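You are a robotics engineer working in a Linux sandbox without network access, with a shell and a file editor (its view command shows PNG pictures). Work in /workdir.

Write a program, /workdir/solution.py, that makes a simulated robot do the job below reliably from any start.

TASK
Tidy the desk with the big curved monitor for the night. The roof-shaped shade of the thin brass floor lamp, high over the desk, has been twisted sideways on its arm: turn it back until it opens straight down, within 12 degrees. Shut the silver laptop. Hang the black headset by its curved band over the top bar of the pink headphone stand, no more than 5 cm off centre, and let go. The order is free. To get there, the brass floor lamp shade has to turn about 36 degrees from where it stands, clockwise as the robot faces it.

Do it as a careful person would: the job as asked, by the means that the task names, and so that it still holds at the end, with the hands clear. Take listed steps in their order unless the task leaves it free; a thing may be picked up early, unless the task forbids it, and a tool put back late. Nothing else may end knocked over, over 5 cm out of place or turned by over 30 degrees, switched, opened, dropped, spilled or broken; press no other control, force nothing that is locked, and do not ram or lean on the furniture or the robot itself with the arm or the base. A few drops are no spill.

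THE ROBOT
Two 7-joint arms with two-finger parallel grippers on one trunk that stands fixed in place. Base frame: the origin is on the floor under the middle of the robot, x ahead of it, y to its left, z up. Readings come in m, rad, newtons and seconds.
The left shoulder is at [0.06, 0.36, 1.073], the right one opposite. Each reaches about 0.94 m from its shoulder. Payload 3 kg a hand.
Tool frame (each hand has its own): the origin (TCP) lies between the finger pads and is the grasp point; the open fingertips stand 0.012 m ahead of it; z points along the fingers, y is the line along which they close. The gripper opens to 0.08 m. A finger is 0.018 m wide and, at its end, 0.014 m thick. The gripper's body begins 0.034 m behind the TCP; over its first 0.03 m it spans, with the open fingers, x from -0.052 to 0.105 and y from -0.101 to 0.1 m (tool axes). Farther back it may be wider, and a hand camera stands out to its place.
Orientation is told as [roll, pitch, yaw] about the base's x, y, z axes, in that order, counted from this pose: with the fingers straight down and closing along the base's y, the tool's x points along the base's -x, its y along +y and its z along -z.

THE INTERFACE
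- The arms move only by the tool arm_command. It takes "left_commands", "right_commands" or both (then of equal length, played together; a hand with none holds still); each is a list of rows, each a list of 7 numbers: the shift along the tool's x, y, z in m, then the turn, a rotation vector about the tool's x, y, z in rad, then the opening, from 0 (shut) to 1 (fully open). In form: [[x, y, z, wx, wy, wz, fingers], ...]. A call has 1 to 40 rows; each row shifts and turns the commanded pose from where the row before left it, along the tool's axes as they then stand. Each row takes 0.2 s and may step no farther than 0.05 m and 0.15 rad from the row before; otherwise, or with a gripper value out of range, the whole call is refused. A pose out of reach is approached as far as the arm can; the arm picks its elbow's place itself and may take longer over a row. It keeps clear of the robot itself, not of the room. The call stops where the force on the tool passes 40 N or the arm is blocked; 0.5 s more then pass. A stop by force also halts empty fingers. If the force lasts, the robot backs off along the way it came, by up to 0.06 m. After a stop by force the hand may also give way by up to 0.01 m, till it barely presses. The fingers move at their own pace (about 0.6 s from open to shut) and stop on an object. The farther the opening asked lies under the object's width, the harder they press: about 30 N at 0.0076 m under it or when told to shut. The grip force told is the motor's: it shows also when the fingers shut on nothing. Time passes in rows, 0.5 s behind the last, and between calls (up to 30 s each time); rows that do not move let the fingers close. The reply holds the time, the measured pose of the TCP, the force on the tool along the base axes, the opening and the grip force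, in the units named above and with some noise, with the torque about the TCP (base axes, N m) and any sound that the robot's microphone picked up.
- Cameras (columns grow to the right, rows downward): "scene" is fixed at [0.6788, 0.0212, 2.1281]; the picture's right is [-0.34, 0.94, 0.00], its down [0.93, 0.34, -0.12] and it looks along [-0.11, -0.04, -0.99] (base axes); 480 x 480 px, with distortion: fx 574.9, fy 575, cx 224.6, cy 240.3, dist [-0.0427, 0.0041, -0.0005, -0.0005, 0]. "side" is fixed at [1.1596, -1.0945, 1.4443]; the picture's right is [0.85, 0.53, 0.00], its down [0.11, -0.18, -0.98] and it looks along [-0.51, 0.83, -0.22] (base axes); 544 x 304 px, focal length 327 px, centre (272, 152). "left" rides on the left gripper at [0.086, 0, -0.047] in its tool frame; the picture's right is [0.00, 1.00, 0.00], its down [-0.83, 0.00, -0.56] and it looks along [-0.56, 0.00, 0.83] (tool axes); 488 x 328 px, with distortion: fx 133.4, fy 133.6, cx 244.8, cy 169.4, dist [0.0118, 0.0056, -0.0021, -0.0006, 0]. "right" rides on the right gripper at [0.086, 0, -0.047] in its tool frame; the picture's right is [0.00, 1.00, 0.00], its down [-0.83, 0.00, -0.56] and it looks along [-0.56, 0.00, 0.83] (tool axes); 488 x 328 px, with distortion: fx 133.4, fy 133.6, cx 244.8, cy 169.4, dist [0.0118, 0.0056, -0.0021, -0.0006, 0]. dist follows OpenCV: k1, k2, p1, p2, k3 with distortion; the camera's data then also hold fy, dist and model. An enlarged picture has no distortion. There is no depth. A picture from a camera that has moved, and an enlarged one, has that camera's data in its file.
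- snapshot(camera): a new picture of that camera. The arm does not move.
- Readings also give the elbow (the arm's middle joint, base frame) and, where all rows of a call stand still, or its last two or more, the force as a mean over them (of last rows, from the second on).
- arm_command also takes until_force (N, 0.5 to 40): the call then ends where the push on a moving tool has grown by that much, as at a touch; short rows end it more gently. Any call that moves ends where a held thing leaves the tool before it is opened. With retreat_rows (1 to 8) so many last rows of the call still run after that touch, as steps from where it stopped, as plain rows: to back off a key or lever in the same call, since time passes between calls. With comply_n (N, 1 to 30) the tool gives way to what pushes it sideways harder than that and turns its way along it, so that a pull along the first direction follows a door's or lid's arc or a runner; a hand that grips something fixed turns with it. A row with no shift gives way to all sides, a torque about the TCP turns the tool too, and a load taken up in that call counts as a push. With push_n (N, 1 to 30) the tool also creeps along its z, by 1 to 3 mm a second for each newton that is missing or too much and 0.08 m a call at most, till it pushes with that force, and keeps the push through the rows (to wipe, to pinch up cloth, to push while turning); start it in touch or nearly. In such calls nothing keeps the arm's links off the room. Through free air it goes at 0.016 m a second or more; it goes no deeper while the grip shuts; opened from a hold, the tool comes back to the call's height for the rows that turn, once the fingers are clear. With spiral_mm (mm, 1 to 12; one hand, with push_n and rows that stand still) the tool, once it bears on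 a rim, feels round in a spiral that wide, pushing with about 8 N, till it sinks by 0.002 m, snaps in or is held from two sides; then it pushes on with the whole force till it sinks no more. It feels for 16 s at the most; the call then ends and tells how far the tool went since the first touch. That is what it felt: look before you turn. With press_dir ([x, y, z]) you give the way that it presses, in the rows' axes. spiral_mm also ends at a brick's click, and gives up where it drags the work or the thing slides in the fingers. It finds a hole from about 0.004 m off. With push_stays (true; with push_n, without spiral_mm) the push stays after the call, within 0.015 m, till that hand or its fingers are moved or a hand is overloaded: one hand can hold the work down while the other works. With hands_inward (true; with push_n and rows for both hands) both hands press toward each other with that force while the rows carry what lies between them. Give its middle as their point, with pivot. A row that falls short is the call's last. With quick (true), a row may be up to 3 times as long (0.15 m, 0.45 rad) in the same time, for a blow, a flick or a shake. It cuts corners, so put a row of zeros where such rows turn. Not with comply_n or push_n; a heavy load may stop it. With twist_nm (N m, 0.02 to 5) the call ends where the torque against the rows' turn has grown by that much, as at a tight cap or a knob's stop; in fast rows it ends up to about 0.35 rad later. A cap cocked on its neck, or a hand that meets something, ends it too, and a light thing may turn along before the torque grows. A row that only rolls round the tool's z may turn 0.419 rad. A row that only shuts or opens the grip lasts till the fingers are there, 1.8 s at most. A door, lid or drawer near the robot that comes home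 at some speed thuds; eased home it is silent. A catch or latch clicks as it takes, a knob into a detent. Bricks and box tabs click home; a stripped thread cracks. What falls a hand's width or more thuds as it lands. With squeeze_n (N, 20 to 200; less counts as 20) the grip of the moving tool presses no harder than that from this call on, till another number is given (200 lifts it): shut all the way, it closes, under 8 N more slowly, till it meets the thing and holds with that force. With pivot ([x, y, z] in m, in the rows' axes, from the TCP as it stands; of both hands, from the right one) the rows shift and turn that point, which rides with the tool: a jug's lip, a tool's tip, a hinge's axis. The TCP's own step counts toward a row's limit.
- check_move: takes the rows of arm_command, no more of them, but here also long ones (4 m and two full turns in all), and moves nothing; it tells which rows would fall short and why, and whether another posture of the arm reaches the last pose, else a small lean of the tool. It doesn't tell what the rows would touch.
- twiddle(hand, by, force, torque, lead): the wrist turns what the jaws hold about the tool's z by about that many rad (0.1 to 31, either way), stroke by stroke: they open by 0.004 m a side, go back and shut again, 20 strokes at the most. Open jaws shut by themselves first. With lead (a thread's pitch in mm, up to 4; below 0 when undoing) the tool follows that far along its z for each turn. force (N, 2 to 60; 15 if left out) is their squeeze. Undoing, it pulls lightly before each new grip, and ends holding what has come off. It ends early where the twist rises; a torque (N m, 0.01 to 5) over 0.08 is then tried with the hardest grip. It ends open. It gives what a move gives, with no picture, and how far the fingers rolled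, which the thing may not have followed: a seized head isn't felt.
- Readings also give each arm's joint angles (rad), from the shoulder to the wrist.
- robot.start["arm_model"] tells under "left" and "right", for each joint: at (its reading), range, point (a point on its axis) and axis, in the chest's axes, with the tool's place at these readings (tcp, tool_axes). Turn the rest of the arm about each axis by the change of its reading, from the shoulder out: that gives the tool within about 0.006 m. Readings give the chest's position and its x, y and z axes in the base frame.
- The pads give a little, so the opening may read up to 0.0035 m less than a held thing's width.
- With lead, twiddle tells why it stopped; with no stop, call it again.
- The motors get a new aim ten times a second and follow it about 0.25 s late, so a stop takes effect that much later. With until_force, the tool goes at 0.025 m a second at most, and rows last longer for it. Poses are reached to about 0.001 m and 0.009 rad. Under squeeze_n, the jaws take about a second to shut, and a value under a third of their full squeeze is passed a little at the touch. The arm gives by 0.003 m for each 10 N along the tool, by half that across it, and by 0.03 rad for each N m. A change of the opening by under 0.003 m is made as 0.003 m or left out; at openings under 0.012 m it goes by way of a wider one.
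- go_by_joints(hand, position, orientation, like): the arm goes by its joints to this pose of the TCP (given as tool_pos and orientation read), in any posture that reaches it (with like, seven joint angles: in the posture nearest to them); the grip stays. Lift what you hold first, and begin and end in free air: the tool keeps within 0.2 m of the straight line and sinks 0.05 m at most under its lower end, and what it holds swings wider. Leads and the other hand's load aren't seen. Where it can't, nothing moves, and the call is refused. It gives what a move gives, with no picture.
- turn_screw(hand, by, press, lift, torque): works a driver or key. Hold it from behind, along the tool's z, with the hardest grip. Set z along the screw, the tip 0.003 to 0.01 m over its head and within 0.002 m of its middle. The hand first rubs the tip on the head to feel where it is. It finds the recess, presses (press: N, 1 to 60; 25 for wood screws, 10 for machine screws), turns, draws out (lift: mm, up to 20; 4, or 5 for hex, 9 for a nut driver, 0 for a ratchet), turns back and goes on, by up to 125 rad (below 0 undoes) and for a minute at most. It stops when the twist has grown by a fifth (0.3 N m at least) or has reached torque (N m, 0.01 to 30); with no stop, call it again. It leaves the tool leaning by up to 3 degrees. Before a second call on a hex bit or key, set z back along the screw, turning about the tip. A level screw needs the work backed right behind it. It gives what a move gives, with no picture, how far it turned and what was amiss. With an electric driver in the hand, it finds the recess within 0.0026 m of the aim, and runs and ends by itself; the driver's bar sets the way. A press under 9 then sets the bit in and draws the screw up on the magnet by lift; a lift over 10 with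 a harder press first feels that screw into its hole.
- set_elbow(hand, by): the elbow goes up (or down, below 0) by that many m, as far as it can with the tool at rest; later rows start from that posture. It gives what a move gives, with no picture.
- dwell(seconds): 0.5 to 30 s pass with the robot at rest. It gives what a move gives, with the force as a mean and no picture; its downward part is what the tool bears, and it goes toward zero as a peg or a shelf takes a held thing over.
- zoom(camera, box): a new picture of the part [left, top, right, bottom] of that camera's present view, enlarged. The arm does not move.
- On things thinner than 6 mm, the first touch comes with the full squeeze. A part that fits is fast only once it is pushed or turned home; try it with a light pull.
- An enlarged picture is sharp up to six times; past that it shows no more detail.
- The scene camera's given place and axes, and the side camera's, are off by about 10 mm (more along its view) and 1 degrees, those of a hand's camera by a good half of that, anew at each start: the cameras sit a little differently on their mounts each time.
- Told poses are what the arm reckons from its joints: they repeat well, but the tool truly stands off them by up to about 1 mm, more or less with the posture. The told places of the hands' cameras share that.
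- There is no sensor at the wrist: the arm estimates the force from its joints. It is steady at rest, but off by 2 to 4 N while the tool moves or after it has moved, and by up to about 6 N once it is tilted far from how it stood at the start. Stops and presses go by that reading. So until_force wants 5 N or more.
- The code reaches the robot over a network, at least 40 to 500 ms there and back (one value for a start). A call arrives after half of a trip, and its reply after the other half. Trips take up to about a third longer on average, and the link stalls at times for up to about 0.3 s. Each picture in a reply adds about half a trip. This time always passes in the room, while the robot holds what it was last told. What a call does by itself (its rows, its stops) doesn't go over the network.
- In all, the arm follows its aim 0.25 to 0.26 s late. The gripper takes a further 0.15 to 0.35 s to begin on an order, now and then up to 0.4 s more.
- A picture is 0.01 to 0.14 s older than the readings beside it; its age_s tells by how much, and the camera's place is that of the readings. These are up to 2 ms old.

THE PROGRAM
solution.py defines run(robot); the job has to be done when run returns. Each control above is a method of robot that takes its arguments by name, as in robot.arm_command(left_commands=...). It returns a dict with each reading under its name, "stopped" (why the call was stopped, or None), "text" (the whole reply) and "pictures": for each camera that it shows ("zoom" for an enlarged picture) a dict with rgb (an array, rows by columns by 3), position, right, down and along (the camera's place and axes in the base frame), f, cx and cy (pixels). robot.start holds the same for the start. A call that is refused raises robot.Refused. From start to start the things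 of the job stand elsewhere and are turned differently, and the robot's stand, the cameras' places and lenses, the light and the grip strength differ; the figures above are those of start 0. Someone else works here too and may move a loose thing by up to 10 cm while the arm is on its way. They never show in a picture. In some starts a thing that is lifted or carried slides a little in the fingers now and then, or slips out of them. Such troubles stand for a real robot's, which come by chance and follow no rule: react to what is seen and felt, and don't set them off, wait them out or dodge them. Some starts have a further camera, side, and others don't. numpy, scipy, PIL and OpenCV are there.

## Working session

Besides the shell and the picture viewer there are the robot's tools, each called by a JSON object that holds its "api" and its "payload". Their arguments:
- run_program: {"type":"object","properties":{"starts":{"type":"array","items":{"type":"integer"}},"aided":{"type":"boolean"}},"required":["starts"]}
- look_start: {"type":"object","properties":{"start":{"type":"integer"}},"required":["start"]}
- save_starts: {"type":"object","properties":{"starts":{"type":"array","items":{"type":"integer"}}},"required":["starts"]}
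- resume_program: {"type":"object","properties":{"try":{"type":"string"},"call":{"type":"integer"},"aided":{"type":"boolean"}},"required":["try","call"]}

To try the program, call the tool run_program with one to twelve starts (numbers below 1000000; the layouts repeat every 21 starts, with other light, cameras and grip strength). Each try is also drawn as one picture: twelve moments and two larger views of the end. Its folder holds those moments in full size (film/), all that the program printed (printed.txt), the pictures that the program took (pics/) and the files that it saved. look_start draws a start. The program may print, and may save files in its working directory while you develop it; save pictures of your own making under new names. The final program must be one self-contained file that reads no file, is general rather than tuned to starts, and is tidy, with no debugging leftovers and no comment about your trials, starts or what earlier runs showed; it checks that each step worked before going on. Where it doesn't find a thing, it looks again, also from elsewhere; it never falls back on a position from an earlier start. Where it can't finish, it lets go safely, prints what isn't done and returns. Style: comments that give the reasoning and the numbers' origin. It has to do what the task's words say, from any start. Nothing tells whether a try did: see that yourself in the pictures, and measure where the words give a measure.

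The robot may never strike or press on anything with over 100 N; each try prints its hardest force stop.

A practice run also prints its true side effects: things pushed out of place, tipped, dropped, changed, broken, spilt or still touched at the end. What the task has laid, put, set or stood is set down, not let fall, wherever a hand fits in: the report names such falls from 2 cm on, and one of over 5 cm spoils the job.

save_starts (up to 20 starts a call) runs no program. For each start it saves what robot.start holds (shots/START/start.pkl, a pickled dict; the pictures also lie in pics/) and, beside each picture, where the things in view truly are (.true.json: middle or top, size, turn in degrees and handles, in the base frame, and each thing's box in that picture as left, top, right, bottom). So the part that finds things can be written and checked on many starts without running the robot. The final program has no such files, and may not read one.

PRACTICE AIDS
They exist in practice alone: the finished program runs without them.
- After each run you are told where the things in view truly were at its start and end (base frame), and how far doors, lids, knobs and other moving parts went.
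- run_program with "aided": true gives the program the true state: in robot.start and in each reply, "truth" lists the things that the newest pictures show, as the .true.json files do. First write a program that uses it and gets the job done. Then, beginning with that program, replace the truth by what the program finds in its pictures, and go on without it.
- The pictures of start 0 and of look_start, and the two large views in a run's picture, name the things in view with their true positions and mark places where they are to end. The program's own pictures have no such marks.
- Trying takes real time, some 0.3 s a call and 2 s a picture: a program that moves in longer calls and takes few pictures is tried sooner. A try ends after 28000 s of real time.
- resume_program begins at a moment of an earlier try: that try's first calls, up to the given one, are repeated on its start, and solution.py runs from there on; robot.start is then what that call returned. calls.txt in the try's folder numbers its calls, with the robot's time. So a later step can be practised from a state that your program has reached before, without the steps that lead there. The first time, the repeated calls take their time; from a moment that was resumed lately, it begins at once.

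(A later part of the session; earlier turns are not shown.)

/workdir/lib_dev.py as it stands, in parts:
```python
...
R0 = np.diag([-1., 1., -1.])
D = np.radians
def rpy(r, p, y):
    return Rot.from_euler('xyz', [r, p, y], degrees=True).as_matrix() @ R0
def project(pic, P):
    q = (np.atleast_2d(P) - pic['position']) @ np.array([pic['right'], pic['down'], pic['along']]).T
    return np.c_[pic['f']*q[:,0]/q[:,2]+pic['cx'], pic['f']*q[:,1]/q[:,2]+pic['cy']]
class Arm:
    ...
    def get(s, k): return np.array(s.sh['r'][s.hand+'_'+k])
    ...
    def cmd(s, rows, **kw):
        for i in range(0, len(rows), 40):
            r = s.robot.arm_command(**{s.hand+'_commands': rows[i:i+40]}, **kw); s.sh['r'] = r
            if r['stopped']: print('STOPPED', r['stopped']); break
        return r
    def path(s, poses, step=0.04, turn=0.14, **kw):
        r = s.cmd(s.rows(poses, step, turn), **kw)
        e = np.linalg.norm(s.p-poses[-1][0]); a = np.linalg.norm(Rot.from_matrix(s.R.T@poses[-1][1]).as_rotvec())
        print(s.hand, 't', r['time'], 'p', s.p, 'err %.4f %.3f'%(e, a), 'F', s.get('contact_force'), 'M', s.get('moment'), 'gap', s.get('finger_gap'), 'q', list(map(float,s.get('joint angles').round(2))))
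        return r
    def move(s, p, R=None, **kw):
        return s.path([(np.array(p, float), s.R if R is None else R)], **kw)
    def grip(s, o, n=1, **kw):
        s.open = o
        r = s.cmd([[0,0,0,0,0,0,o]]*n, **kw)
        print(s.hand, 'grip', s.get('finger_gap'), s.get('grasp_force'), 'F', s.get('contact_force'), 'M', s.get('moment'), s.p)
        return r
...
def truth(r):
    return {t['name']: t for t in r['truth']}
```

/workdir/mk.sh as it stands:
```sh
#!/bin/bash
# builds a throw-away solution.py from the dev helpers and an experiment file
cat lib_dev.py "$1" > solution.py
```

{"api": "run_program", "payload": {"starts": [0,1,2,3,4,5,6,7], "aided": true}}

```text
start 0: the program ran to its end; ended at 18 s after 9 calls; force stops 1, the hardest at 46 N; side effects: silver laptop lid is still touched; picture: runs/006_start0/film.png
truly, at the start (base frame, m): brass floor lamp shade middle [0.711, 0.067, 1.32], turned to -36.0 degrees (shut -40.0, open 40.0); silver laptop lid middle [0.785, -0.242, 0.844], turned to 104.1 degrees (shut 0.0, open 130.0); headset middle [0.417, 0.048, 0.813], turned -9.0 degrees; headphone stand middle [0.528, 0.22, 0.812], turned -90.0 degrees
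truly, at the end (base frame, m): brass floor lamp shade middle [0.711, 0.067, 1.32], turned to -36.0 degrees (shut -40.0, open 40.0); silver laptop lid middle [0.711, -0.203, 0.844], turned to 73.7 degrees (shut 0.0, open 130.0); headset middle [0.417, 0.048, 0.813], turned -9.0 degrees; headphone stand middle [0.528, 0.22, 0.812], turned -90.0 degrees; silver laptop middle [0.638, -0.164, 0.726], turned -118.0 degrees; silver laptop power button middle [0.651, -0.339, 0.734], slid to -0.0 (shut 0.0, open 0.002); desk calendar middle [0.7, 0.14, 0.79], turned -100.0 degrees; mist diffuser lid middle [0.6, -0.525, 0.767], turned to -0.0 degrees (shut 0.0, open 100.0); mist diffuser middle [0.6, -0.525, 0.702], turned 120.0 degrees
truly, parts that move: brass floor lamp shade turns from -40 (shut) to 40 (open) degrees: -36 at the start, -36 to -36 on the way, -36 at the end; silver laptop lid turns from 0 (shut) to 130 (open) degrees: 104.1 at the start, 73.7 to 104.1 on the way, 73.7 at the end; silver laptop power button slides from 0 (shut) to 2 (open) mm: -0 at the start, -0 to -0 on the way, -0 at the end; mist diffuser lid turns from 0 (shut) to 100 (open) degrees: -0 at the start, -0 to -0 on the way, -0 at the end; mist diffuser mist button slides from 0 (shut) to 2 (open) mm: -0 at the start, -0 to -0 on the way, -0 at the end
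left t 2.2 p [0.2996 0.4005 1.4006] err 0.0009 0.004 F [-0.4 -0.4  0.2] M [-0.07  0.02  0.01] gap 0.0801 q [0.44, -0.79, -0.24, 1.84, -0.19, 2.07, 0.16]
right t 7.7 p [ 0.8108 -0.259   0.9926] err 0.0085 0.042 F [-1.2  0.1  0.3] M [ 0.03 -0.13  0.01] gap 0.04 q [0.25, 1.12, -0.5, 0.53, 0.55, 1.73, 2.08]
right t 9.3 p [ 0.8069 -0.2529  0.9413] err 0.0009 0.005 F [-1.1  0.   1.3] M [-0.06 -0.14 -0.05] gap 0.04 q [0.37, 1.21, -0.83, 0.62, 0.86, 1.72, 1.99]
right grip 0.005 30.2 F [1.4 0.7 1.2] M [-0.02  0.01  0.  ] [ 0.807  -0.2537  0.9407]
right t 12.9 p [ 0.7693 -0.2358  0.9472] err 0.0032 0.019 F [ 5.3 -2.8 -1.6] M [ 0.21  0.54 -0.2 ] gap 0.007 q [0.82, 0.96, -1.0, 1.34, 0.83, 1.32, 1.85]
right t 14.8 p [ 0.7287 -0.2139  0.9474] err 0.0028 0.007 F [ 4.3 -7.2  4. ] M [ 0.59  0.53 -0.23] gap 0.0073 q [1.15, 0.87, -1.13, 1.72, 0.82, 0.96, 1.84]
right t 16.8 p [ 0.6907 -0.1932  0.9415] err 0.0079 0.009 F [-1.6 -8.8 22.4] M [0.5  0.74 0.01] gap 0.0073 q [1.4, 0.87, -1.2, 1.97, 0.84, 0.67, 1.88]
STOPPED stopped in row 3 (right hand): the force on the tool passed its limit at 46 N (the readings are from after the stop); the commanded pose is now the measured one
right t 18.0 p [ 0.6865 -0.1899  0.9381] err 0.0421 0.198 F [-2.4  0.5  1.3] M [ 0.46  0.4  -0.01] gap 0.0067 q [1.42, 0.88, -1.21, 1.98, 0.86, 0.66, 1.88]
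92/101 d=27,3 tau=1.9(M 0.6) | 80/88 d=27,0 tau=2.3(M 0.7) | 68/76 d=28,0 tau=2.5(M 0.9) | 56/74 d=25,0 tau=0.2(M 0.6)

start 1: the program ran to its end; ended at 21 s after 10 calls; force stops 0; side effects: silver laptop lid is still touched; picture: runs/006_start1/film.png
truly, at the start (base frame, m): brass floor lamp shade middle [0.661, 0.017, 1.32], turned to -36.0 degrees (shut -40.0, open 40.0); silver laptop lid middle [0.735, -0.292, 0.844], turned to 104.1 degrees (shut 0.0, open 130.0); headset middle [0.407, 0.027, 0.813], turned 90.0 degrees; headphone stand middle [0.478, 0.17, 0.812], turned -90.0 degrees
truly, at the end (base frame, m): brass floor lamp shade middle [0.661, 0.017, 1.32], turned to -36.0 degrees (shut -40.0, open 40.0); silver laptop lid middle [0.637, -0.24, 0.816], turned to 44.1 degrees (shut 0.0, open 130.0); headset middle [0.407, 0.027, 0.813], turned 90.0 degrees; headphone stand middle [0.478, 0.17, 0.812], turned -90.0 degrees; silver laptop middle [0.607, -0.224, 0.726], turned -118.0 degrees; desk calendar middle [0.65, 0.09, 0.79], turned -100.0 degrees; mist diffuser lid middle [0.55, -0.575, 0.767], turned to -0.0 degrees (shut 0.0, open 100.0); mist diffuser middle [0.55, -0.575, 0.702], turned 120.0 degrees
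truly, parts that move: brass floor lamp shade turns from -40 (shut) to 40 (open) degrees: -36 at the start, -36 to -36 on the way, -36 at the end; silver laptop lid turns from 0 (shut) to 130 (open) degrees: 104.1 at the start, 44.1 to 104.1 on the way, 44.1 at the end; silver laptop power button slides from 0 (shut) to 2 (open) mm: -0 at the start, -0 to -0 on the way, -0 at the end; mist diffuser lid turns from 0 (shut) to 100 (open) degrees: -0 at the start, -0 to -0 on the way, -0 at the end; mist diffuser mist button slides from 0 (shut) to 2 (open) mm: -0 at the start, -0 to -0 on the way, -0 at the end
left t 2.2 p [0.3003 0.3998 1.3991] err 0.0010 0.003 F [ 0.7 -1.  -0.8] M [ 0.02  0.09 -0.01] gap 0.08 q [0.48, -0.8, -0.26, 1.84, -0.21, 2.07, 0.19]
right t 7.4 p [ 0.7681 -0.3088  0.9872] err 0.0007 0.006 F [-0.5  0.7 -1. ] M [-0.04 -0.12 -0.01] gap 0.0399 q [0.16, 0.76, -0.18, 1.13, 0.24, 1.48, 2.02]
right t 8.9 p [ 0.7563 -0.3037  0.9415] err 0.0011 0.010 F [ 0.5 -0.7 -0.1] M [ 0.16 -0.06  0.11] gap 0.0399 q [0.17, 0.74, -0.18, 1.28, 0.25, 1.35, 2.0]
right grip 0.005 26.0 F [ 0.5 -0.1 -0.6] M [ 0.07 -0.17 -0.1 ] [ 0.7565 -0.3038  0.9413]
right t 12.6 p [ 0.7195 -0.2834  0.9478] err 0.0014 0.011 F [ 5.5 -2.1 -0.4] M [ 0.64 -0.18 -0.02] gap 0.005 q [0.3, 0.5, -0.22, 1.69, 0.16, 1.0, 2.07]
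right t 14.7 p [ 0.6787 -0.2628  0.9461] err 0.0011 0.004 F [ 4.  -4.8  1.5] M [0.56 0.31 0.24] gap 0.005 q [0.87, 0.42, -0.73, 2.01, 0.27, 0.68, 2.06]
right t 16.8 p [ 0.6407 -0.2426  0.9351] err 0.0017 0.002 F [ 4.1 -6.9  5.8] M [0.79 0.39 0.24] gap 0.005 q [1.35, 0.51, -1.09, 2.25, 0.42, 0.41, 2.07]
right t 18.7 p [ 0.6056 -0.2235  0.915 ] err 0.0018 0.008 F [-3.3 -4.2 13.5] M [0.44 0.2  0.19] gap 0.005 q [1.59, 0.67, -1.17, 2.4, 0.6, 0.17, 2.09]
right t 20.7 p [ 0.5735 -0.2063  0.8856] err 0.0029 0.007 F [-10.5  -3.   16.5] M [0.59 0.15 0.56] gap 0.005 q [1.7, 0.89, -1.07, 2.47, 0.9, -0.05, 2.06]
92/93 d=3,0 tau=1.4(M 0.1) | 80/81 d=3,0 tau=1.8(M 0.5) | 68/69 d=3,0 tau=2.5(M 0.7) | 56/57 d=3,0 tau=1.8(M 0.4) | 44/44 d=3,0 tau=1.7(M 0.4)

start 2: the program ran to its end; ended at 17 s after 9 calls; force stops 1, the hardest at 43 N; side effects: silver laptop lid is still touched; picture: runs/006_start2/film.png
truly, at the start (base frame, m): brass floor lamp shade middle [0.661, 0.017, 1.32], turned to -36.0 degrees (shut -40.0, open 40.0); silver laptop lid middle [0.735, -0.292, 0.844], turned to 104.1 degrees (shut 0.0, open 130.0); headset middle [0.37, -0.046, 0.813], turned 0.0 degrees; headphone stand middle [0.478, 0.17, 0.812], turned -90.0 degrees
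truly, at the end (base frame, m): brass floor lamp shade middle [0.661, 0.017, 1.32], turned to -36.0 degrees (shut -40.0, open 40.0); silver laptop lid middle [0.662, -0.253, 0.844], turned to 73.8 degrees (shut 0.0, open 130.0); headset middle [0.37, -0.046, 0.813], turned 0.0 degrees; headphone stand middle [0.478, 0.17, 0.812], turned -90.0 degrees; silver laptop middle [0.589, -0.213, 0.726], turned -118.0 degrees; silver laptop power button middle [0.602, -0.388, 0.734], slid to -0.0 (shut 0.0, open 0.002); desk calendar middle [0.65, 0.09, 0.79], turned -100.0 degrees; mist diffuser lid middle [0.55, -0.575, 0.767], turned to -0.0 degrees (shut 0.0, open 100.0); mist diffuser middle [0.55, -0.575, 0.702], turned 120.0 degrees
truly, parts that move: brass floor lamp shade turns from -40 (shut) to 40 (open) degrees: -36 at the start, -36 to -36 on the way, -36 at the end; silver laptop lid turns from 0 (shut) to 130 (open) degrees: 104.1 at the start, 73.8 to 104.2 on the way, 73.8 at the end; silver laptop power button slides from 0 (shut) to 2 (open) mm: -0 at the start, -0 to -0 on the way, -0 at the end; mist diffuser lid turns from 0 (shut) to 100 (open) degrees: -0 at the start, -0 to -0 on the way, -0 at the end; mist diffuser mist button slides from 0 (shut) to 2 (open) mm: -0 at the start, -0 to -0 on the way, -0 at the end
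left t 2.2 p [0.2999 0.4007 1.3998] err 0.0007 0.003 F [-0.5 -1.   0.1] M [ 0.03 -0.23 -0.02] gap 0.0799 q [0.59, -0.82, -0.3, 1.83, -0.25, 2.09, 0.26]
right t 7.3 p [ 0.7675 -0.3079  0.987 ] err 0.0013 0.005 F [ 1.5 -0.5  0.4] M [ 0.18  0.1  -0.2 ] gap 0.0399 q [0.15, 0.76, -0.18, 1.13, 0.24, 1.48, 2.02]
right t 8.8 p [ 0.7572 -0.3047  0.9414] err 0.0012 0.010 F [2.  0.4 0.5] M [-0.09  0.15 -0.17] gap 0.0399 q [0.17, 0.74, -0.18, 1.28, 0.24, 1.35, 2.01]
right grip 0.005 29.3 F [ 1.6 -2.5  1. ] M [ 0.06  0.19 -0.13] [ 0.7572 -0.3045  0.9416]
right t 12.6 p [ 0.7196 -0.2855  0.9481] err 0.0030 0.008 F [ 7.3 -5.8  0.8] M [ 0.36  0.45 -0.34] gap 0.0073 q [0.3, 0.5, -0.22, 1.7, 0.16, 0.99, 2.08]
right t 14.4 p [ 0.6791 -0.2632  0.9482] err 0.0031 0.005 F [ 2.4 -8.4  7.1] M [ 0.31  0.53 -0.18] gap 0.0069 q [0.87, 0.42, -0.74, 2.01, 0.26, 0.68, 2.07]
right t 16.4 p [ 0.6403 -0.2414  0.9403] err 0.0067 0.003 F [-0.8 -5.7 28.5] M [ 0.11  0.79 -0.4 ] gap 0.0069 q [1.36, 0.5, -1.1, 2.25, 0.4, 0.42, 2.08]
STOPPED stopped in row 2 (right hand): the force on the tool passed its limit at 43 N (the readings are from after the stop); the commanded pose is now the measured one
right t 17.4 p [ 0.6383 -0.2395  0.9377] err 0.0431 0.213 F [ 0.6 -0.3  1.1] M [ 0.51  0.76 -0.08] gap 0.0066 q [1.36, 0.5, -1.1, 2.25, 0.4, 0.41, 2.08]
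92/101 d=26,3 tau=2.5(M 0.6) | 80/87 d=26,0 tau=2.0(M 0.6) | 68/75 d=26,0 tau=2.6(M 0.7) | 56/74 d=25,0 tau=1.1(M 0.9)

start 3: the program ran to its end; ended at 19 s after 10 calls; force stops 0; side effects: silver laptop lid is still touched; picture: runs/006_start3/film.png
truly, at the start (base frame, m): brass floor lamp shade middle [0.611, -0.033, 1.32], turned to -36.0 degrees (shut -40.0, open 40.0); silver laptop lid middle [0.686, -0.342, 0.844], turned to 104.1 degrees (shut 0.0, open 130.0); headset middle [0.317, -0.054, 0.813], turned 175.0 degrees; headphone stand middle [0.428, 0.12, 0.812], turned -90.0 degrees; brass floor lamp switch middle [0.741, -0.04, 1.337], turned to -12.0 degrees (shut -12.0, open 12.0)
truly, at the end (base frame, m): brass floor lamp shade middle [0.611, -0.033, 1.32], turned to -36.0 degrees (shut -40.0, open 40.0); silver laptop lid middle [0.576, -0.284, 0.82], turned to 47.2 degrees (shut 0.0, open 130.0); headset middle [0.317, -0.054, 0.813], turned 175.0 degrees; headphone stand middle [0.428, 0.12, 0.812], turned -90.0 degrees; silver laptop middle [0.542, -0.266, 0.726], turned -118.0 degrees; desk calendar middle [0.6, 0.04, 0.79], turned -100.0 degrees; mist diffuser lid middle [0.5, -0.625, 0.767], turned to -0.0 degrees (shut 0.0, open 100.0); mist diffuser middle [0.5, -0.625, 0.702], turned 120.0 degrees
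truly, parts that move: brass floor lamp shade turns from -40 (shut) to 40 (open) degrees: -36 at the start, -36 to -36 on the way, -36 at the end; silver laptop lid turns from 0 (shut) to 130 (open) degrees: 104.1 at the start, 47.2 to 104.2 on the way, 47.2 at the end; brass floor lamp switch turns from -12 (shut) to 12 (open) degrees: -12 at the start, -12 to -12 on the way, -12 at the end; silver laptop power button slides from 0 (shut) to 2 (open) mm: -0 at the start, -0 to -0 on the way, -0 at the end; mist diffuser lid turns from 0 (shut) to 100 (open) degrees: -0 at the start, -0 to -0 on the way, -0 at the end
left t 2.4 p [0.3007 0.3993 1.3989] err 0.0015 0.004 F [ 1.4 -1.2  0. ] M [0.08 0.2  0.08] gap 0.08 q [0.56, -0.81, -0.29, 1.84, -0.23, 2.08, 0.24]
right t 7.2 p [ 0.7173 -0.3578  0.9879] err 0.0014 0.003 F [-0.7 -0.4 -1.5] M [0.33 0.19 0.06] gap 0.0401 q [-0.01, 0.55, -0.02, 1.47, 0.12, 1.35, 1.99]
right t 8.6 p [ 0.7077 -0.3539  0.9396] err 0.0014 0.004 F [-1.2 -0.5 -0.5] M [0.16 0.31 0.25] gap 0.0401 q [-0.0, 0.56, -0.02, 1.57, 0.13, 1.23, 1.98]
right grip 0.0049 30.0 F [-3.8  2.1 -0.7] M [0.05 0.33 0.06] [ 0.7065 -0.3542  0.9401]
right t 11.8 p [ 0.6711 -0.3357  0.9485] err 0.0041 0.017 F [ 5.2 -5.6  0.1] M [ 0.53  0.78 -0.06] gap 0.007 q [0.07, 0.34, -0.04, 1.92, 0.05, 0.91, 2.07]
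right t 13.6 p [ 0.6283 -0.3127  0.9465] err 0.0016 0.010 F [ 3.6 -6.7  5.2] M [ 0.53  0.37 -0.12] gap 0.007 q [0.93, 0.26, -0.84, 2.24, 0.16, 0.58, 2.06]
right t 15.3 p [ 0.5908 -0.2919  0.9391] err 0.0054 0.006 F [-1.7 -7.7 25.1] M [ 0.64  0.6  -0.22] gap 0.007 q [1.53, 0.37, -1.31, 2.46, 0.31, 0.3, 2.06]
right t 17.1 p [ 0.5544 -0.2702  0.9133] err 0.0039 0.004 F [-4.7  0.3 27.7] M [ 0.58  0.62 -0.19] gap 0.0063 q [1.68, 0.53, -1.28, 2.62, 0.51, 0.02, 2.09]
right t 18.8 p [ 0.5246 -0.256   0.883 ] err 0.0032 0.011 F [-2.2  2.6 18.1] M [0.65 0.5  0.18] gap 0.0059 q [1.65, 0.68, -1.02, 2.69, 0.79, -0.28, 2.08]
92/101 d=24,5 tau=2.4(M 0.9) | 80/87 d=25,0 tau=2.0(M 0.6) | 68/75 d=25,0 tau=2.6(M 0.8) | 56/61 d=25,0 tau=2.7(M 0.8) | 44/47 d=21,0 tau=2.7(M 0.7)

start 4: the program ran to its end; ended at 21 s after 10 calls; force stops 0; side effects: silver laptop lid is still touched; picture: runs/006_start4/film.png
truly, at the start (base frame, m): brass floor lamp shade middle [0.711, -0.033, 1.32], turned to -36.0 degrees (shut -40.0, open 40.0); silver laptop lid middle [0.786, -0.342, 0.844], turned to 104.1 degrees (shut 0.0, open 130.0); headset middle [0.45, -0.015, 0.813], turned -86.0 degrees; headphone stand middle [0.528, 0.12, 0.812], turned -90.0 degrees
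truly, at the end (base frame, m): brass floor lamp shade middle [0.711, -0.033, 1.32], turned to -36.0 degrees (shut -40.0, open 40.0); silver laptop lid middle [0.672, -0.282, 0.822], turned to 49.0 degrees (shut 0.0, open 130.0); headset middle [0.45, -0.015, 0.813], turned -86.0 degrees; headphone stand middle [0.528, 0.12, 0.812], turned -90.0 degrees; silver laptop middle [0.636, -0.263, 0.726], turned -118.0 degrees; silver laptop power button middle [0.65, -0.438, 0.733], slid to -0.0 (shut 0.0, open 0.002); desk calendar middle [0.7, 0.04, 0.79], turned -100.0 degrees; mist diffuser lid middle [0.6, -0.625, 0.767], turned to -0.0 degrees (shut 0.0, open 100.0); mist diffuser middle [0.6, -0.625, 0.702], turned 120.0 degrees
truly, parts that move: brass floor lamp shade turns from -40 (shut) to 40 (open) degrees: -36 at the start, -36 to -36 on the way, -36 at the end; silver laptop lid turns from 0 (shut) to 130 (open) degrees: 104.1 at the start, 49 to 104.1 on the way, 49 at the end; mist diffuser lid turns from 0 (shut) to 100 (open) degrees: -0 at the start, -0 to -0 on the way, -0 at the end; mist diffuser mist button slides from 0 (shut) to 2 (open) mm: -0 at the start, -0 to -0 on the way, -0 at the end; silver laptop power button slides from 0 (shut) to 2 (open) mm: -0 at the start, -0 to -0 on the way, -0 at the end
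left t 3.1 p [0.2998 0.3989 1.4001] err 0.0011 0.002 F [ 0.9 -0.8 -1.6] M [0.01 0.23 0.22] gap 0.0801 q [0.59, -0.82, -0.3, 1.83, -0.25, 2.09, 0.26]
right t 8.9 p [ 0.8122 -0.3597  0.9901] err 0.0060 0.026 F [ 0.7 -1.1 -0.7] M [ 0.25  0.03 -0.04] gap 0.0399 q [0.0, 1.1, -0.1, 0.52, 0.18, 1.73, 2.02]
right t 10.2 p [ 0.8068 -0.3533  0.9415] err 0.0008 0.006 F [ 1.  -0.7  1.5] M [ 0.12  0.1  -0.2 ] gap 0.0399 q [0.02, 1.03, -0.1, 0.77, 0.19, 1.57, 2.0]
right grip 0.0049 22.9 F [-0.2 -1.1  0.7] M [ 0.13  0.11 -0.05] [ 0.8067 -0.3534  0.9408]
right t 13.4 p [ 0.7702 -0.3377  0.9488] err 0.0053 0.014 F [ 7.1 -5.7  0.2] M [ 0.1   0.49 -0.28] gap 0.0073 q [0.09, 0.64, -0.08, 1.44, 0.08, 1.09, 2.05]
right t 15.2 p [ 0.7288 -0.3128  0.9475] err 0.0023 0.009 F [ 5.5 -8.9  4.2] M [ 0.38  0.5  -0.17] gap 0.0073 q [0.47, 0.47, -0.42, 1.85, 0.14, 0.72, 2.06]
right t 17.0 p [ 0.6911 -0.2917  0.9399] err 0.0062 0.000 F [ 1.2 -8.2 20.2] M [ 0.41  0.57 -0.17] gap 0.0073 q [0.98, 0.48, -0.85, 2.11, 0.26, 0.41, 2.08]
right t 18.8 p [ 0.6551 -0.2698  0.9119] err 0.0043 0.007 F [-1.4  0.6 18.9] M [ 0.41  0.44 -0.03] gap 0.0066 q [1.26, 0.61, -1.0, 2.31, 0.43, 0.1, 2.09]
right t 20.6 p [ 0.6253 -0.2551  0.8847] err 0.0026 0.009 F [-3.4  8.8 17.5] M [ 0.36  0.3  -0.43] gap 0.0066 q [1.39, 0.79, -0.97, 2.4, 0.65, -0.17, 2.09]
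92/102 d=28,6 tau=2.3(M 0.5) | 80/87 d=27,0 tau=2.6(M 0.6) | 68/75 d=27,0 tau=2.7(M 0.7) | 56/62 d=27,0 tau=2.1(M 0.6) | 44/49 d=27,0 tau=1.6(M 0.4)

start 5: the program ran to its end; ended at 20 s after 10 calls; force stops 0; side effects: silver laptop lid is still touched; picture: runs/006_start5/film.png
truly, at the start (base frame, m): brass floor lamp shade middle [0.711, 0.067, 1.32], turned to -36.0 degrees (shut -40.0, open 40.0); silver laptop lid middle [0.786, -0.242, 0.844], turned to 104.1 degrees (shut 0.0, open 130.0); headset middle [0.46, 0.092, 0.813], turned -94.0 degrees; headphone stand middle [0.528, 0.22, 0.812], turned -90.0 degrees
truly, at the end (base frame, m): brass floor lamp shade middle [0.711, 0.067, 1.32], turned to -36.0 degrees (shut -40.0, open 40.0); silver laptop lid middle [0.687, -0.189, 0.817], turned to 44.9 degrees (shut 0.0, open 130.0); headset middle [0.46, 0.092, 0.813], turned -94.0 degrees; headphone stand middle [0.528, 0.22, 0.812], turned -90.0 degrees; silver laptop middle [0.657, -0.173, 0.726], turned -118.0 degrees; desk calendar middle [0.7, 0.14, 0.79], turned -100.0 degrees; mist diffuser lid middle [0.6, -0.525, 0.767], turned to -0.0 degrees (shut 0.0, open 100.0); mist diffuser middle [0.6, -0.525, 0.702], turned 120.0 degrees
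truly, parts that move: brass floor lamp shade turns from -40 (shut) to 40 (open) degrees: -36 at the start, -36 to -36 on the way, -36 at the end; silver laptop lid turns from 0 (shut) to 130 (open) degrees: 104.1 at the start, 44.9 to 104.2 on the way, 44.9 at the end; mist diffuser lid turns from 0 (shut) to 100 (open) degrees: -0 at the start, -0 to -0 on the way, -0 at the end
left t 2.0 p [0.3    0.4007 1.3998] err 0.0007 0.004 F [ 1.3 -1.9  0.2] M [ 0.29  0.14 -0.19] gap 0.0801 q [0.47, -0.8, -0.26, 1.84, -0.2, 2.07, 0.18]
right t 7.4 p [ 0.8105 -0.2594  0.9916] err 0.0081 0.040 F [-0.1 -0.3 -0.5] M [-0.23 -0.23 -0.21] gap 0.04 q [0.26, 1.11, -0.49, 0.55, 0.54, 1.72, 2.07]
right t 8.9 p [ 0.8071 -0.2542  0.941 ] err 0.0006 0.005 F [0.1 0.6 0.9] M [-0.22 -0.05 -0.13] gap 0.04 q [0.34, 1.15, -0.64, 0.66, 0.69, 1.66, 2.01]
right grip 0.005 22.4 F [ 3.7 -1.1 -0.4] M [ 0.    0.14 -0.29] [ 0.807  -0.2535  0.9402]
right t 12.5 p [ 0.7696 -0.2346  0.9484] err 0.0023 0.011 F [ 5.7 -3.2  0.2] M [ 0.27  0.1  -0.18] gap 0.005 q [0.71, 0.83, -0.78, 1.37, 0.62, 1.22, 1.93]
right t 14.3 p [ 0.7291 -0.2127  0.9448] err 0.0008 0.004 F [ 7.4 -2.6 -0.3] M [ 0.13  0.25 -0.12] gap 0.0053 q [1.0, 0.7, -0.89, 1.74, 0.55, 0.84, 1.98]
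right t 16.2 p [ 0.6911 -0.1918  0.9345] err 0.0009 0.007 F [ 5.8 -1.8  0.5] M [ 0.14  0.13 -0.07] gap 0.0053 q [1.34, 0.78, -1.11, 1.98, 0.69, 0.6, 1.96]
right t 18.0 p [ 0.6555 -0.1734  0.9149] err 0.0018 0.005 F [ 0.1 -2.4  5.7] M [ 0.32  0.14 -0.1 ] gap 0.0053 q [1.58, 0.98, -1.21, 2.13, 0.96, 0.41, 1.92]
right t 19.9 p [ 0.6243 -0.1568  0.8871] err 0.0026 0.004 F [-5.7 -1.9 12.2] M [ 0.29  0.2  -0.08] gap 0.0053 q [1.74, 1.22, -1.19, 2.21, 1.18, 0.27, 1.96]
92/94 d=1,2 tau=1.6(M 0.2) | 80/81 d=2,0 tau=1.9(M 0.3) | 68/69 d=4,0 tau=1.4(M 0.2) | 56/57 d=4,0 tau=1.1(M 0.3) | 44/45 d=4,0 tau=1.5(M 0.3)

start 6: the program ran to its end; ended at 20 s after 10 calls; force stops 0; side effects: silver laptop lid is still touched; picture: runs/006_start6/film.png
truly, at the start (base frame, m): brass floor lamp shade middle [0.661, 0.017, 1.32], turned to -36.0 degrees (shut -40.0, open 40.0); silver laptop lid middle [0.735, -0.292, 0.844], turned to 104.1 degrees (shut 0.0, open 130.0); headset middle [0.395, 0.048, 0.813], turned 89.0 degrees; headphone stand middle [0.478, 0.17, 0.812], turned -90.0 degrees
truly, at the end (base frame, m): brass floor lamp shade middle [0.661, 0.017, 1.32], turned to -36.0 degrees (shut -40.0, open 40.0); silver laptop lid middle [0.622, -0.232, 0.822], turned to 48.7 degrees (shut 0.0, open 130.0); headset middle [0.395, 0.048, 0.813], turned 89.0 degrees; headphone stand middle [0.478, 0.17, 0.812], turned -90.0 degrees; silver laptop middle [0.586, -0.213, 0.726], turned -118.0 degrees; desk calendar middle [0.65, 0.09, 0.79], turned -100.0 degrees; mist diffuser lid middle [0.55, -0.575, 0.767], turned to -0.0 degrees (shut 0.0, open 100.0); mist diffuser middle [0.55, -0.575, 0.702], turned 120.0 degrees
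truly, parts that move: brass floor lamp shade turns from -40 (shut) to 40 (open) degrees: -36 at the start, -36 to -36 on the way, -36 at the end; silver laptop lid turns from 0 (shut) to 130 (open) degrees: 104.1 at the start, 48.7 to 104.1 on the way, 48.7 at the end; mist diffuser lid turns from 0 (shut) to 100 (open) degrees: -0 at the start, -0 to -0 on the way, -0 at the end; mist diffuser mist button slides from 0 (shut) to 2 (open) mm: -0 at the start, -0 to -0 on the way, -0 at the end
left t 2.2 p [0.2993 0.4002 1.3998] err 0.0008 0.004 F [ 0.6 -1.6  2.1] M [ 0.03 -0.09 -0.01] gap 0.0799 q [0.57, -0.82, -0.29, 1.84, -0.24, 2.09, 0.24]
right t 7.3 p [ 0.7682 -0.3079  0.9891] err 0.0022 0.007 F [ 1.2 -0.1  1. ] M [ 0.01  0.03 -0.29] gap 0.04 q [0.14, 0.76, -0.17, 1.12, 0.24, 1.49, 2.02]
right t 8.8 p [ 0.7571 -0.3045  0.9397] err 0.0015 0.005 F [ 1.2 -0.1  0.2] M [ 0.04 -0.11  0.08] gap 0.04 q [0.17, 0.75, -0.17, 1.28, 0.24, 1.35, 2.01]
right grip 0.005 22.1 F [ 1.7 -0.1  0.3] M [ 0.06 -0.06  0.04] [ 0.757  -0.3047  0.9393]
right t 12.8 p [ 0.7194 -0.2865  0.9485] err 0.0039 0.007 F [ 6.5 -5.6  0.2] M [ 0.14  0.52 -0.18] gap 0.0072 q [0.29, 0.5, -0.22, 1.69, 0.15, 1.0, 2.08]
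right t 14.7 p [ 0.6791 -0.2629  0.9458] err 0.0009 0.006 F [ 5.4 -9.5  3.2] M [ 0.48  0.42 -0.06] gap 0.0068 q [0.87, 0.42, -0.73, 2.01, 0.27, 0.68, 2.06]
right t 16.6 p [ 0.6401 -0.2416  0.9395] err 0.0060 0.005 F [ 0.3 -8.1 20.5] M [ 0.48  0.58 -0.1 ] gap 0.0068 q [1.36, 0.5, -1.11, 2.25, 0.41, 0.41, 2.07]
right t 18.5 p [ 0.6055 -0.2196  0.9136] err 0.0040 0.007 F [-3.  -0.1 23. ] M [ 0.22  0.59 -0.09] gap 0.0068 q [1.58, 0.67, -1.16, 2.4, 0.6, 0.15, 2.09]
right t 20.4 p [ 0.5749 -0.204   0.8854] err 0.0036 0.006 F [-3.7  6.4 22.5] M [0.55 0.71 0.21] gap 0.0061 q [1.7, 0.9, -1.07, 2.45, 0.95, -0.03, 2.02]
92/102 d=28,6 tau=2.2(M 0.5) | 80/87 d=27,0 tau=2.6(M 0.6) | 68/75 d=27,0 tau=2.6(M 0.7) | 56/62 d=27,0 tau=2.3(M 0.6) | 44/49 d=27,0 tau=2.8(M 0.9)

start 7: the program ran to its end; ended at 21 s after 10 calls; force stops 0; side effects: silver laptop lid is still touched; picture: runs/006_start7/film.png
truly, at the start (base frame, m): brass floor lamp shade middle [0.611, -0.083, 1.32], turned to -36.0 degrees (shut -40.0, open 40.0); silver laptop lid middle [0.686, -0.392, 0.844], turned to 104.1 degrees (shut 0.0, open 130.0); headset middle [0.355, -0.051, 0.813], turned 84.0 degrees; headphone stand middle [0.428, 0.07, 0.812], turned -90.0 degrees
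truly, at the end (base frame, m): brass floor lamp shade middle [0.611, -0.083, 1.32], turned to -36.0 degrees (shut -40.0, open 40.0); silver laptop lid middle [0.589, -0.341, 0.816], turned to 43.8 degrees (shut 0.0, open 130.0); headset middle [0.355, -0.051, 0.813], turned 84.0 degrees; headphone stand middle [0.428, 0.07, 0.812], turned -90.0 degrees; silver laptop middle [0.559, -0.325, 0.726], turned -118.0 degrees; desk calendar middle [0.6, -0.01, 0.79], turned -100.0 degrees; mist diffuser lid middle [0.5, -0.675, 0.767], turned to -0.0 degrees (shut 0.0, open 100.0); mist diffuser middle [0.5, -0.675, 0.702], turned 120.0 degrees
truly, parts that move: brass floor lamp shade turns from -40 (shut) to 40 (open) degrees: -36 at the start, -36 to -36 on the way, -36 at the end; silver laptop lid turns from 0 (shut) to 130 (open) degrees: 104.1 at the start, 43.8 to 104.2 on the way, 43.8 at the end; silver laptop power button slides from 0 (shut) to 2 (open) mm: -0 at the start, -0 to -0 on the way, -0 at the end; mist diffuser lid turns from 0 (shut) to 100 (open) degrees: -0 at the start, -0 to -0 on the way, -0 at the end; mist diffuser mist button slides from 0 (shut) to 2 (open) mm: -0 at the start, -0 to -0 on the way, -0 at the end
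left t 2.5 p [0.3002 0.3996 1.3998] err 0.0005 0.004 F [ 0.  -1.1  0.5] M [ 0.08  0.11 -0.08] gap 0.08 q [0.61, -0.83, -0.3, 1.83, -0.25, 2.09, 0.27]
right t 7.4 p [ 0.7171 -0.4079  0.9868] err 0.0014 0.006 F [-0.7  1.1  0.6] M [-0.14 -0.1  -0.09] gap 0.04 q [-0.22, 0.57, 0.16, 1.45, 0.01, 1.36, 1.98]
right t 9.0 p [ 0.7079 -0.4044  0.941 ] err 0.0011 0.005 F [-0.2 -1.3  1.5] M [ 0.06 -0.03 -0.09] gap 0.04 q [-0.22, 0.57, 0.15, 1.56, 0.02, 1.24, 1.98]
right grip 0.005 32.0 F [0.  0.8 0.8] M [-0.08  0.1   0.05] [ 0.7075 -0.4039  0.9413]
right t 12.8 p [ 0.6697 -0.3845  0.9484] err 0.0023 0.007 F [ 5.9 -2.   0.1] M [ 0.39  0.34 -0.14] gap 0.005 q [-0.18, 0.34, 0.14, 1.94, -0.04, 0.9, 2.04]
right t 15.0 p [ 0.6286 -0.3626  0.9462] err 0.0011 0.005 F [ 2.  -3.4  3.4] M [-0.01  0.2  -0.14] gap 0.005 q [0.55, 0.2, -0.54, 2.25, 0.03, 0.57, 2.06]
right t 16.9 p [ 0.5913 -0.3423  0.9352] err 0.0015 0.003 F [ 0.2 -3.6  8.8] M [ 0.32  0.35 -0.07] gap 0.005 q [1.37, 0.28, -1.26, 2.5, 0.15, 0.25, 2.08]
right t 18.8 p [ 0.5549 -0.3228  0.9143] err 0.0020 0.007 F [-4.1 -1.2 15.3] M [ 0.03  0.37 -0.24] gap 0.005 q [1.55, 0.44, -1.28, 2.68, 0.36, -0.08, 2.08]
right t 20.7 p [ 0.5241 -0.3063  0.8855] err 0.0024 0.006 F [-7.6  1.7 14.8] M [ 0.04  0.18 -0.6 ] gap 0.005 q [1.48, 0.59, -0.99, 2.75, 0.64, -0.41, 2.09]
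92/93 d=1,0 tau=1.8(M 0.5) | 80/80 d=1,0 tau=1.0(M 0.2) | 68/68 d=1,0 tau=1.5(M 0.5) | 56/56 d=1,0 tau=1.6(M 0.3) | 44/44 d=1,0 tau=1.3(M 0.2)
```

```bash
cd /workdir; python3 - <<'EOF'
s=open('lib_dev.py').read()
s=s.replace("D = np.radians\n","D = np.radians\nimport builtins\n_log=open('log.txt','w')\ndef print(*a): builtins.print(*a,file=_log,flush=True)\n")
open('lib_dev.py','w').write(s)
EOF
cat > e5.py <<'EOF'
def hs(robot,L,tag,snap=True):
    r=robot.snapshot(camera='left') if snap else L.sh['r']
    T=truth(r); t=T.get('headset'); s=T.get('headphone stand')
    print('HS',tag,t and (t['centre'],t['yaw'],t['tilt'],'inhand',(L.R.T@(np.array(t['centre'])-L.p)).round(3).tolist()),s and s['centre'],L.get('finger_gap'))
    return T
def headset(robot,L,T):
    for k in range(3):
        c=np.array(T['headset']['centre']); yaw=T['headset']['yaw']; st=np.array(T['headphone stand']['centre'])
        ty=(yaw-90+135)%180-135
        u=np.array([np.cos(D(ty)),np.sin(D(ty)),0])
        g=np.array([c[0],c[1],0.72+0.1775-0.006])+0.028*u
        L.move(g+[0,0,0.10], rpy(0,0,ty))
        T={**T,**hs(robot,L,'above')}
        if np.linalg.norm(np.array(T['headset']['centre'])-c)<0.003: break
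    L.move(g,step=0.02); hs(robot,L,'at')
    L.grip(0,squeeze_n=200); hs(robot,L,'shut')
    z=g[2]+0.032
    L.move([g[0],g[1],z],step=0.01); hs(robot,L,'lift')
    x=st[0]+0.0095+0.028
    L.move([x,min(c[1],st[1]-0.14),z],rpy(0,0,0),step=0.02); hs(robot,L,'stage')
    L.move([x,st[1],z],step=0.02); hs(robot,L,'over')
    L.move(L.p-[0,0,0.026],step=0.002,until_force=6); hs(robot,L,'down')
    L.grip(0.3); L.grip(0.8); L.move(L.p+[0,0,0.08],step=0.02); hs(robot,L,'end')
    L.move([0.33,0.35,1.2])
def laptop(robot,A,T):
    t=T['silver laptop lid']; pv=np.array(t['pivot']); a=np.array([np.sin(D(28)),np.cos(D(28)),0]); f=np.cross([0,0,1],a); up=np.array([0,0,1.])
    def ax(ang): return f*np.cos(D(ang))+up*np.sin(D(ang)), -f*np.sin(D(ang))+up*np.cos(D(ang))
    def pose(ang,r=0.212,lead=8):
        d,n=ax(ang); d2,n2=ax(ang-lead)
        return pv+r*d+0.003*n, np.c_[np.cross(n2,-d2),n2,-d2]
    def st(tag):
        l=truth(A.sh['r'])['silver laptop lid']; print('LID',tag,l['now'],((l['pivot']-pv)*1000).round(),A.get('contact_force'),A.get('finger_gap'),A.sh['r']['stopped'])
    A.open=0.5
    p,R=pose(104.1,0.26,14)
    A.path([([0.45,pv[1]-0.08,1.2],rpy(0,0,-60)),(p-[0.04,0,-0.03],rpy(0,0,-118)),(p,R)]); A.move(*pose(104.1),step=0.015)
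    A.grip(0,squeeze_n=200); robot.snapshot(camera='right'); st('grip')
    A.cmd([[0,0,0,0,0,0,0]]*3,push_n=20); st('push')
    for k in (104,78):
        A.path([pose(b,lead=8*(b-52)/52) for b in range(k-1,k-27,-1)],push_n=20); st('swing')
    A.grip(0.4); st('open')
    A.move(*pose(52,0.255,0)); A.open=0
    R=rpy(0,0,-118)
    def push(ang,r,gap=0):
        d,n=ax(ang); return pv+r*d+(0.006+gap)*n-0.012*f*np.sin(D(ang))+[0,0,0.012],R
    A.path([push(60,0.23,0.02),push(52,0.205,0.015)]); st('behind')
    A.path([push(b,0.19+0.015*b/52) for b in range(52,3,-3)]); st('low')
    A.cmd([[0,0,0,0,0,0,0]]*5,push_n=27); st('home'); print('LID z',A.p)
    A.move(A.p+[0,0,0.1]); st('end')
def run(robot):
    sh = {'r': robot.start}
    L, A = Arm(robot,'left',sh), Arm(robot,'right',sh)
    T=truth(robot.start)
    A.move([0.30,-0.42,1.35])
    headset(robot,L,T); laptop(robot,A,T)
EOF
./mk.sh e5.py
```

```text
(no output)
```

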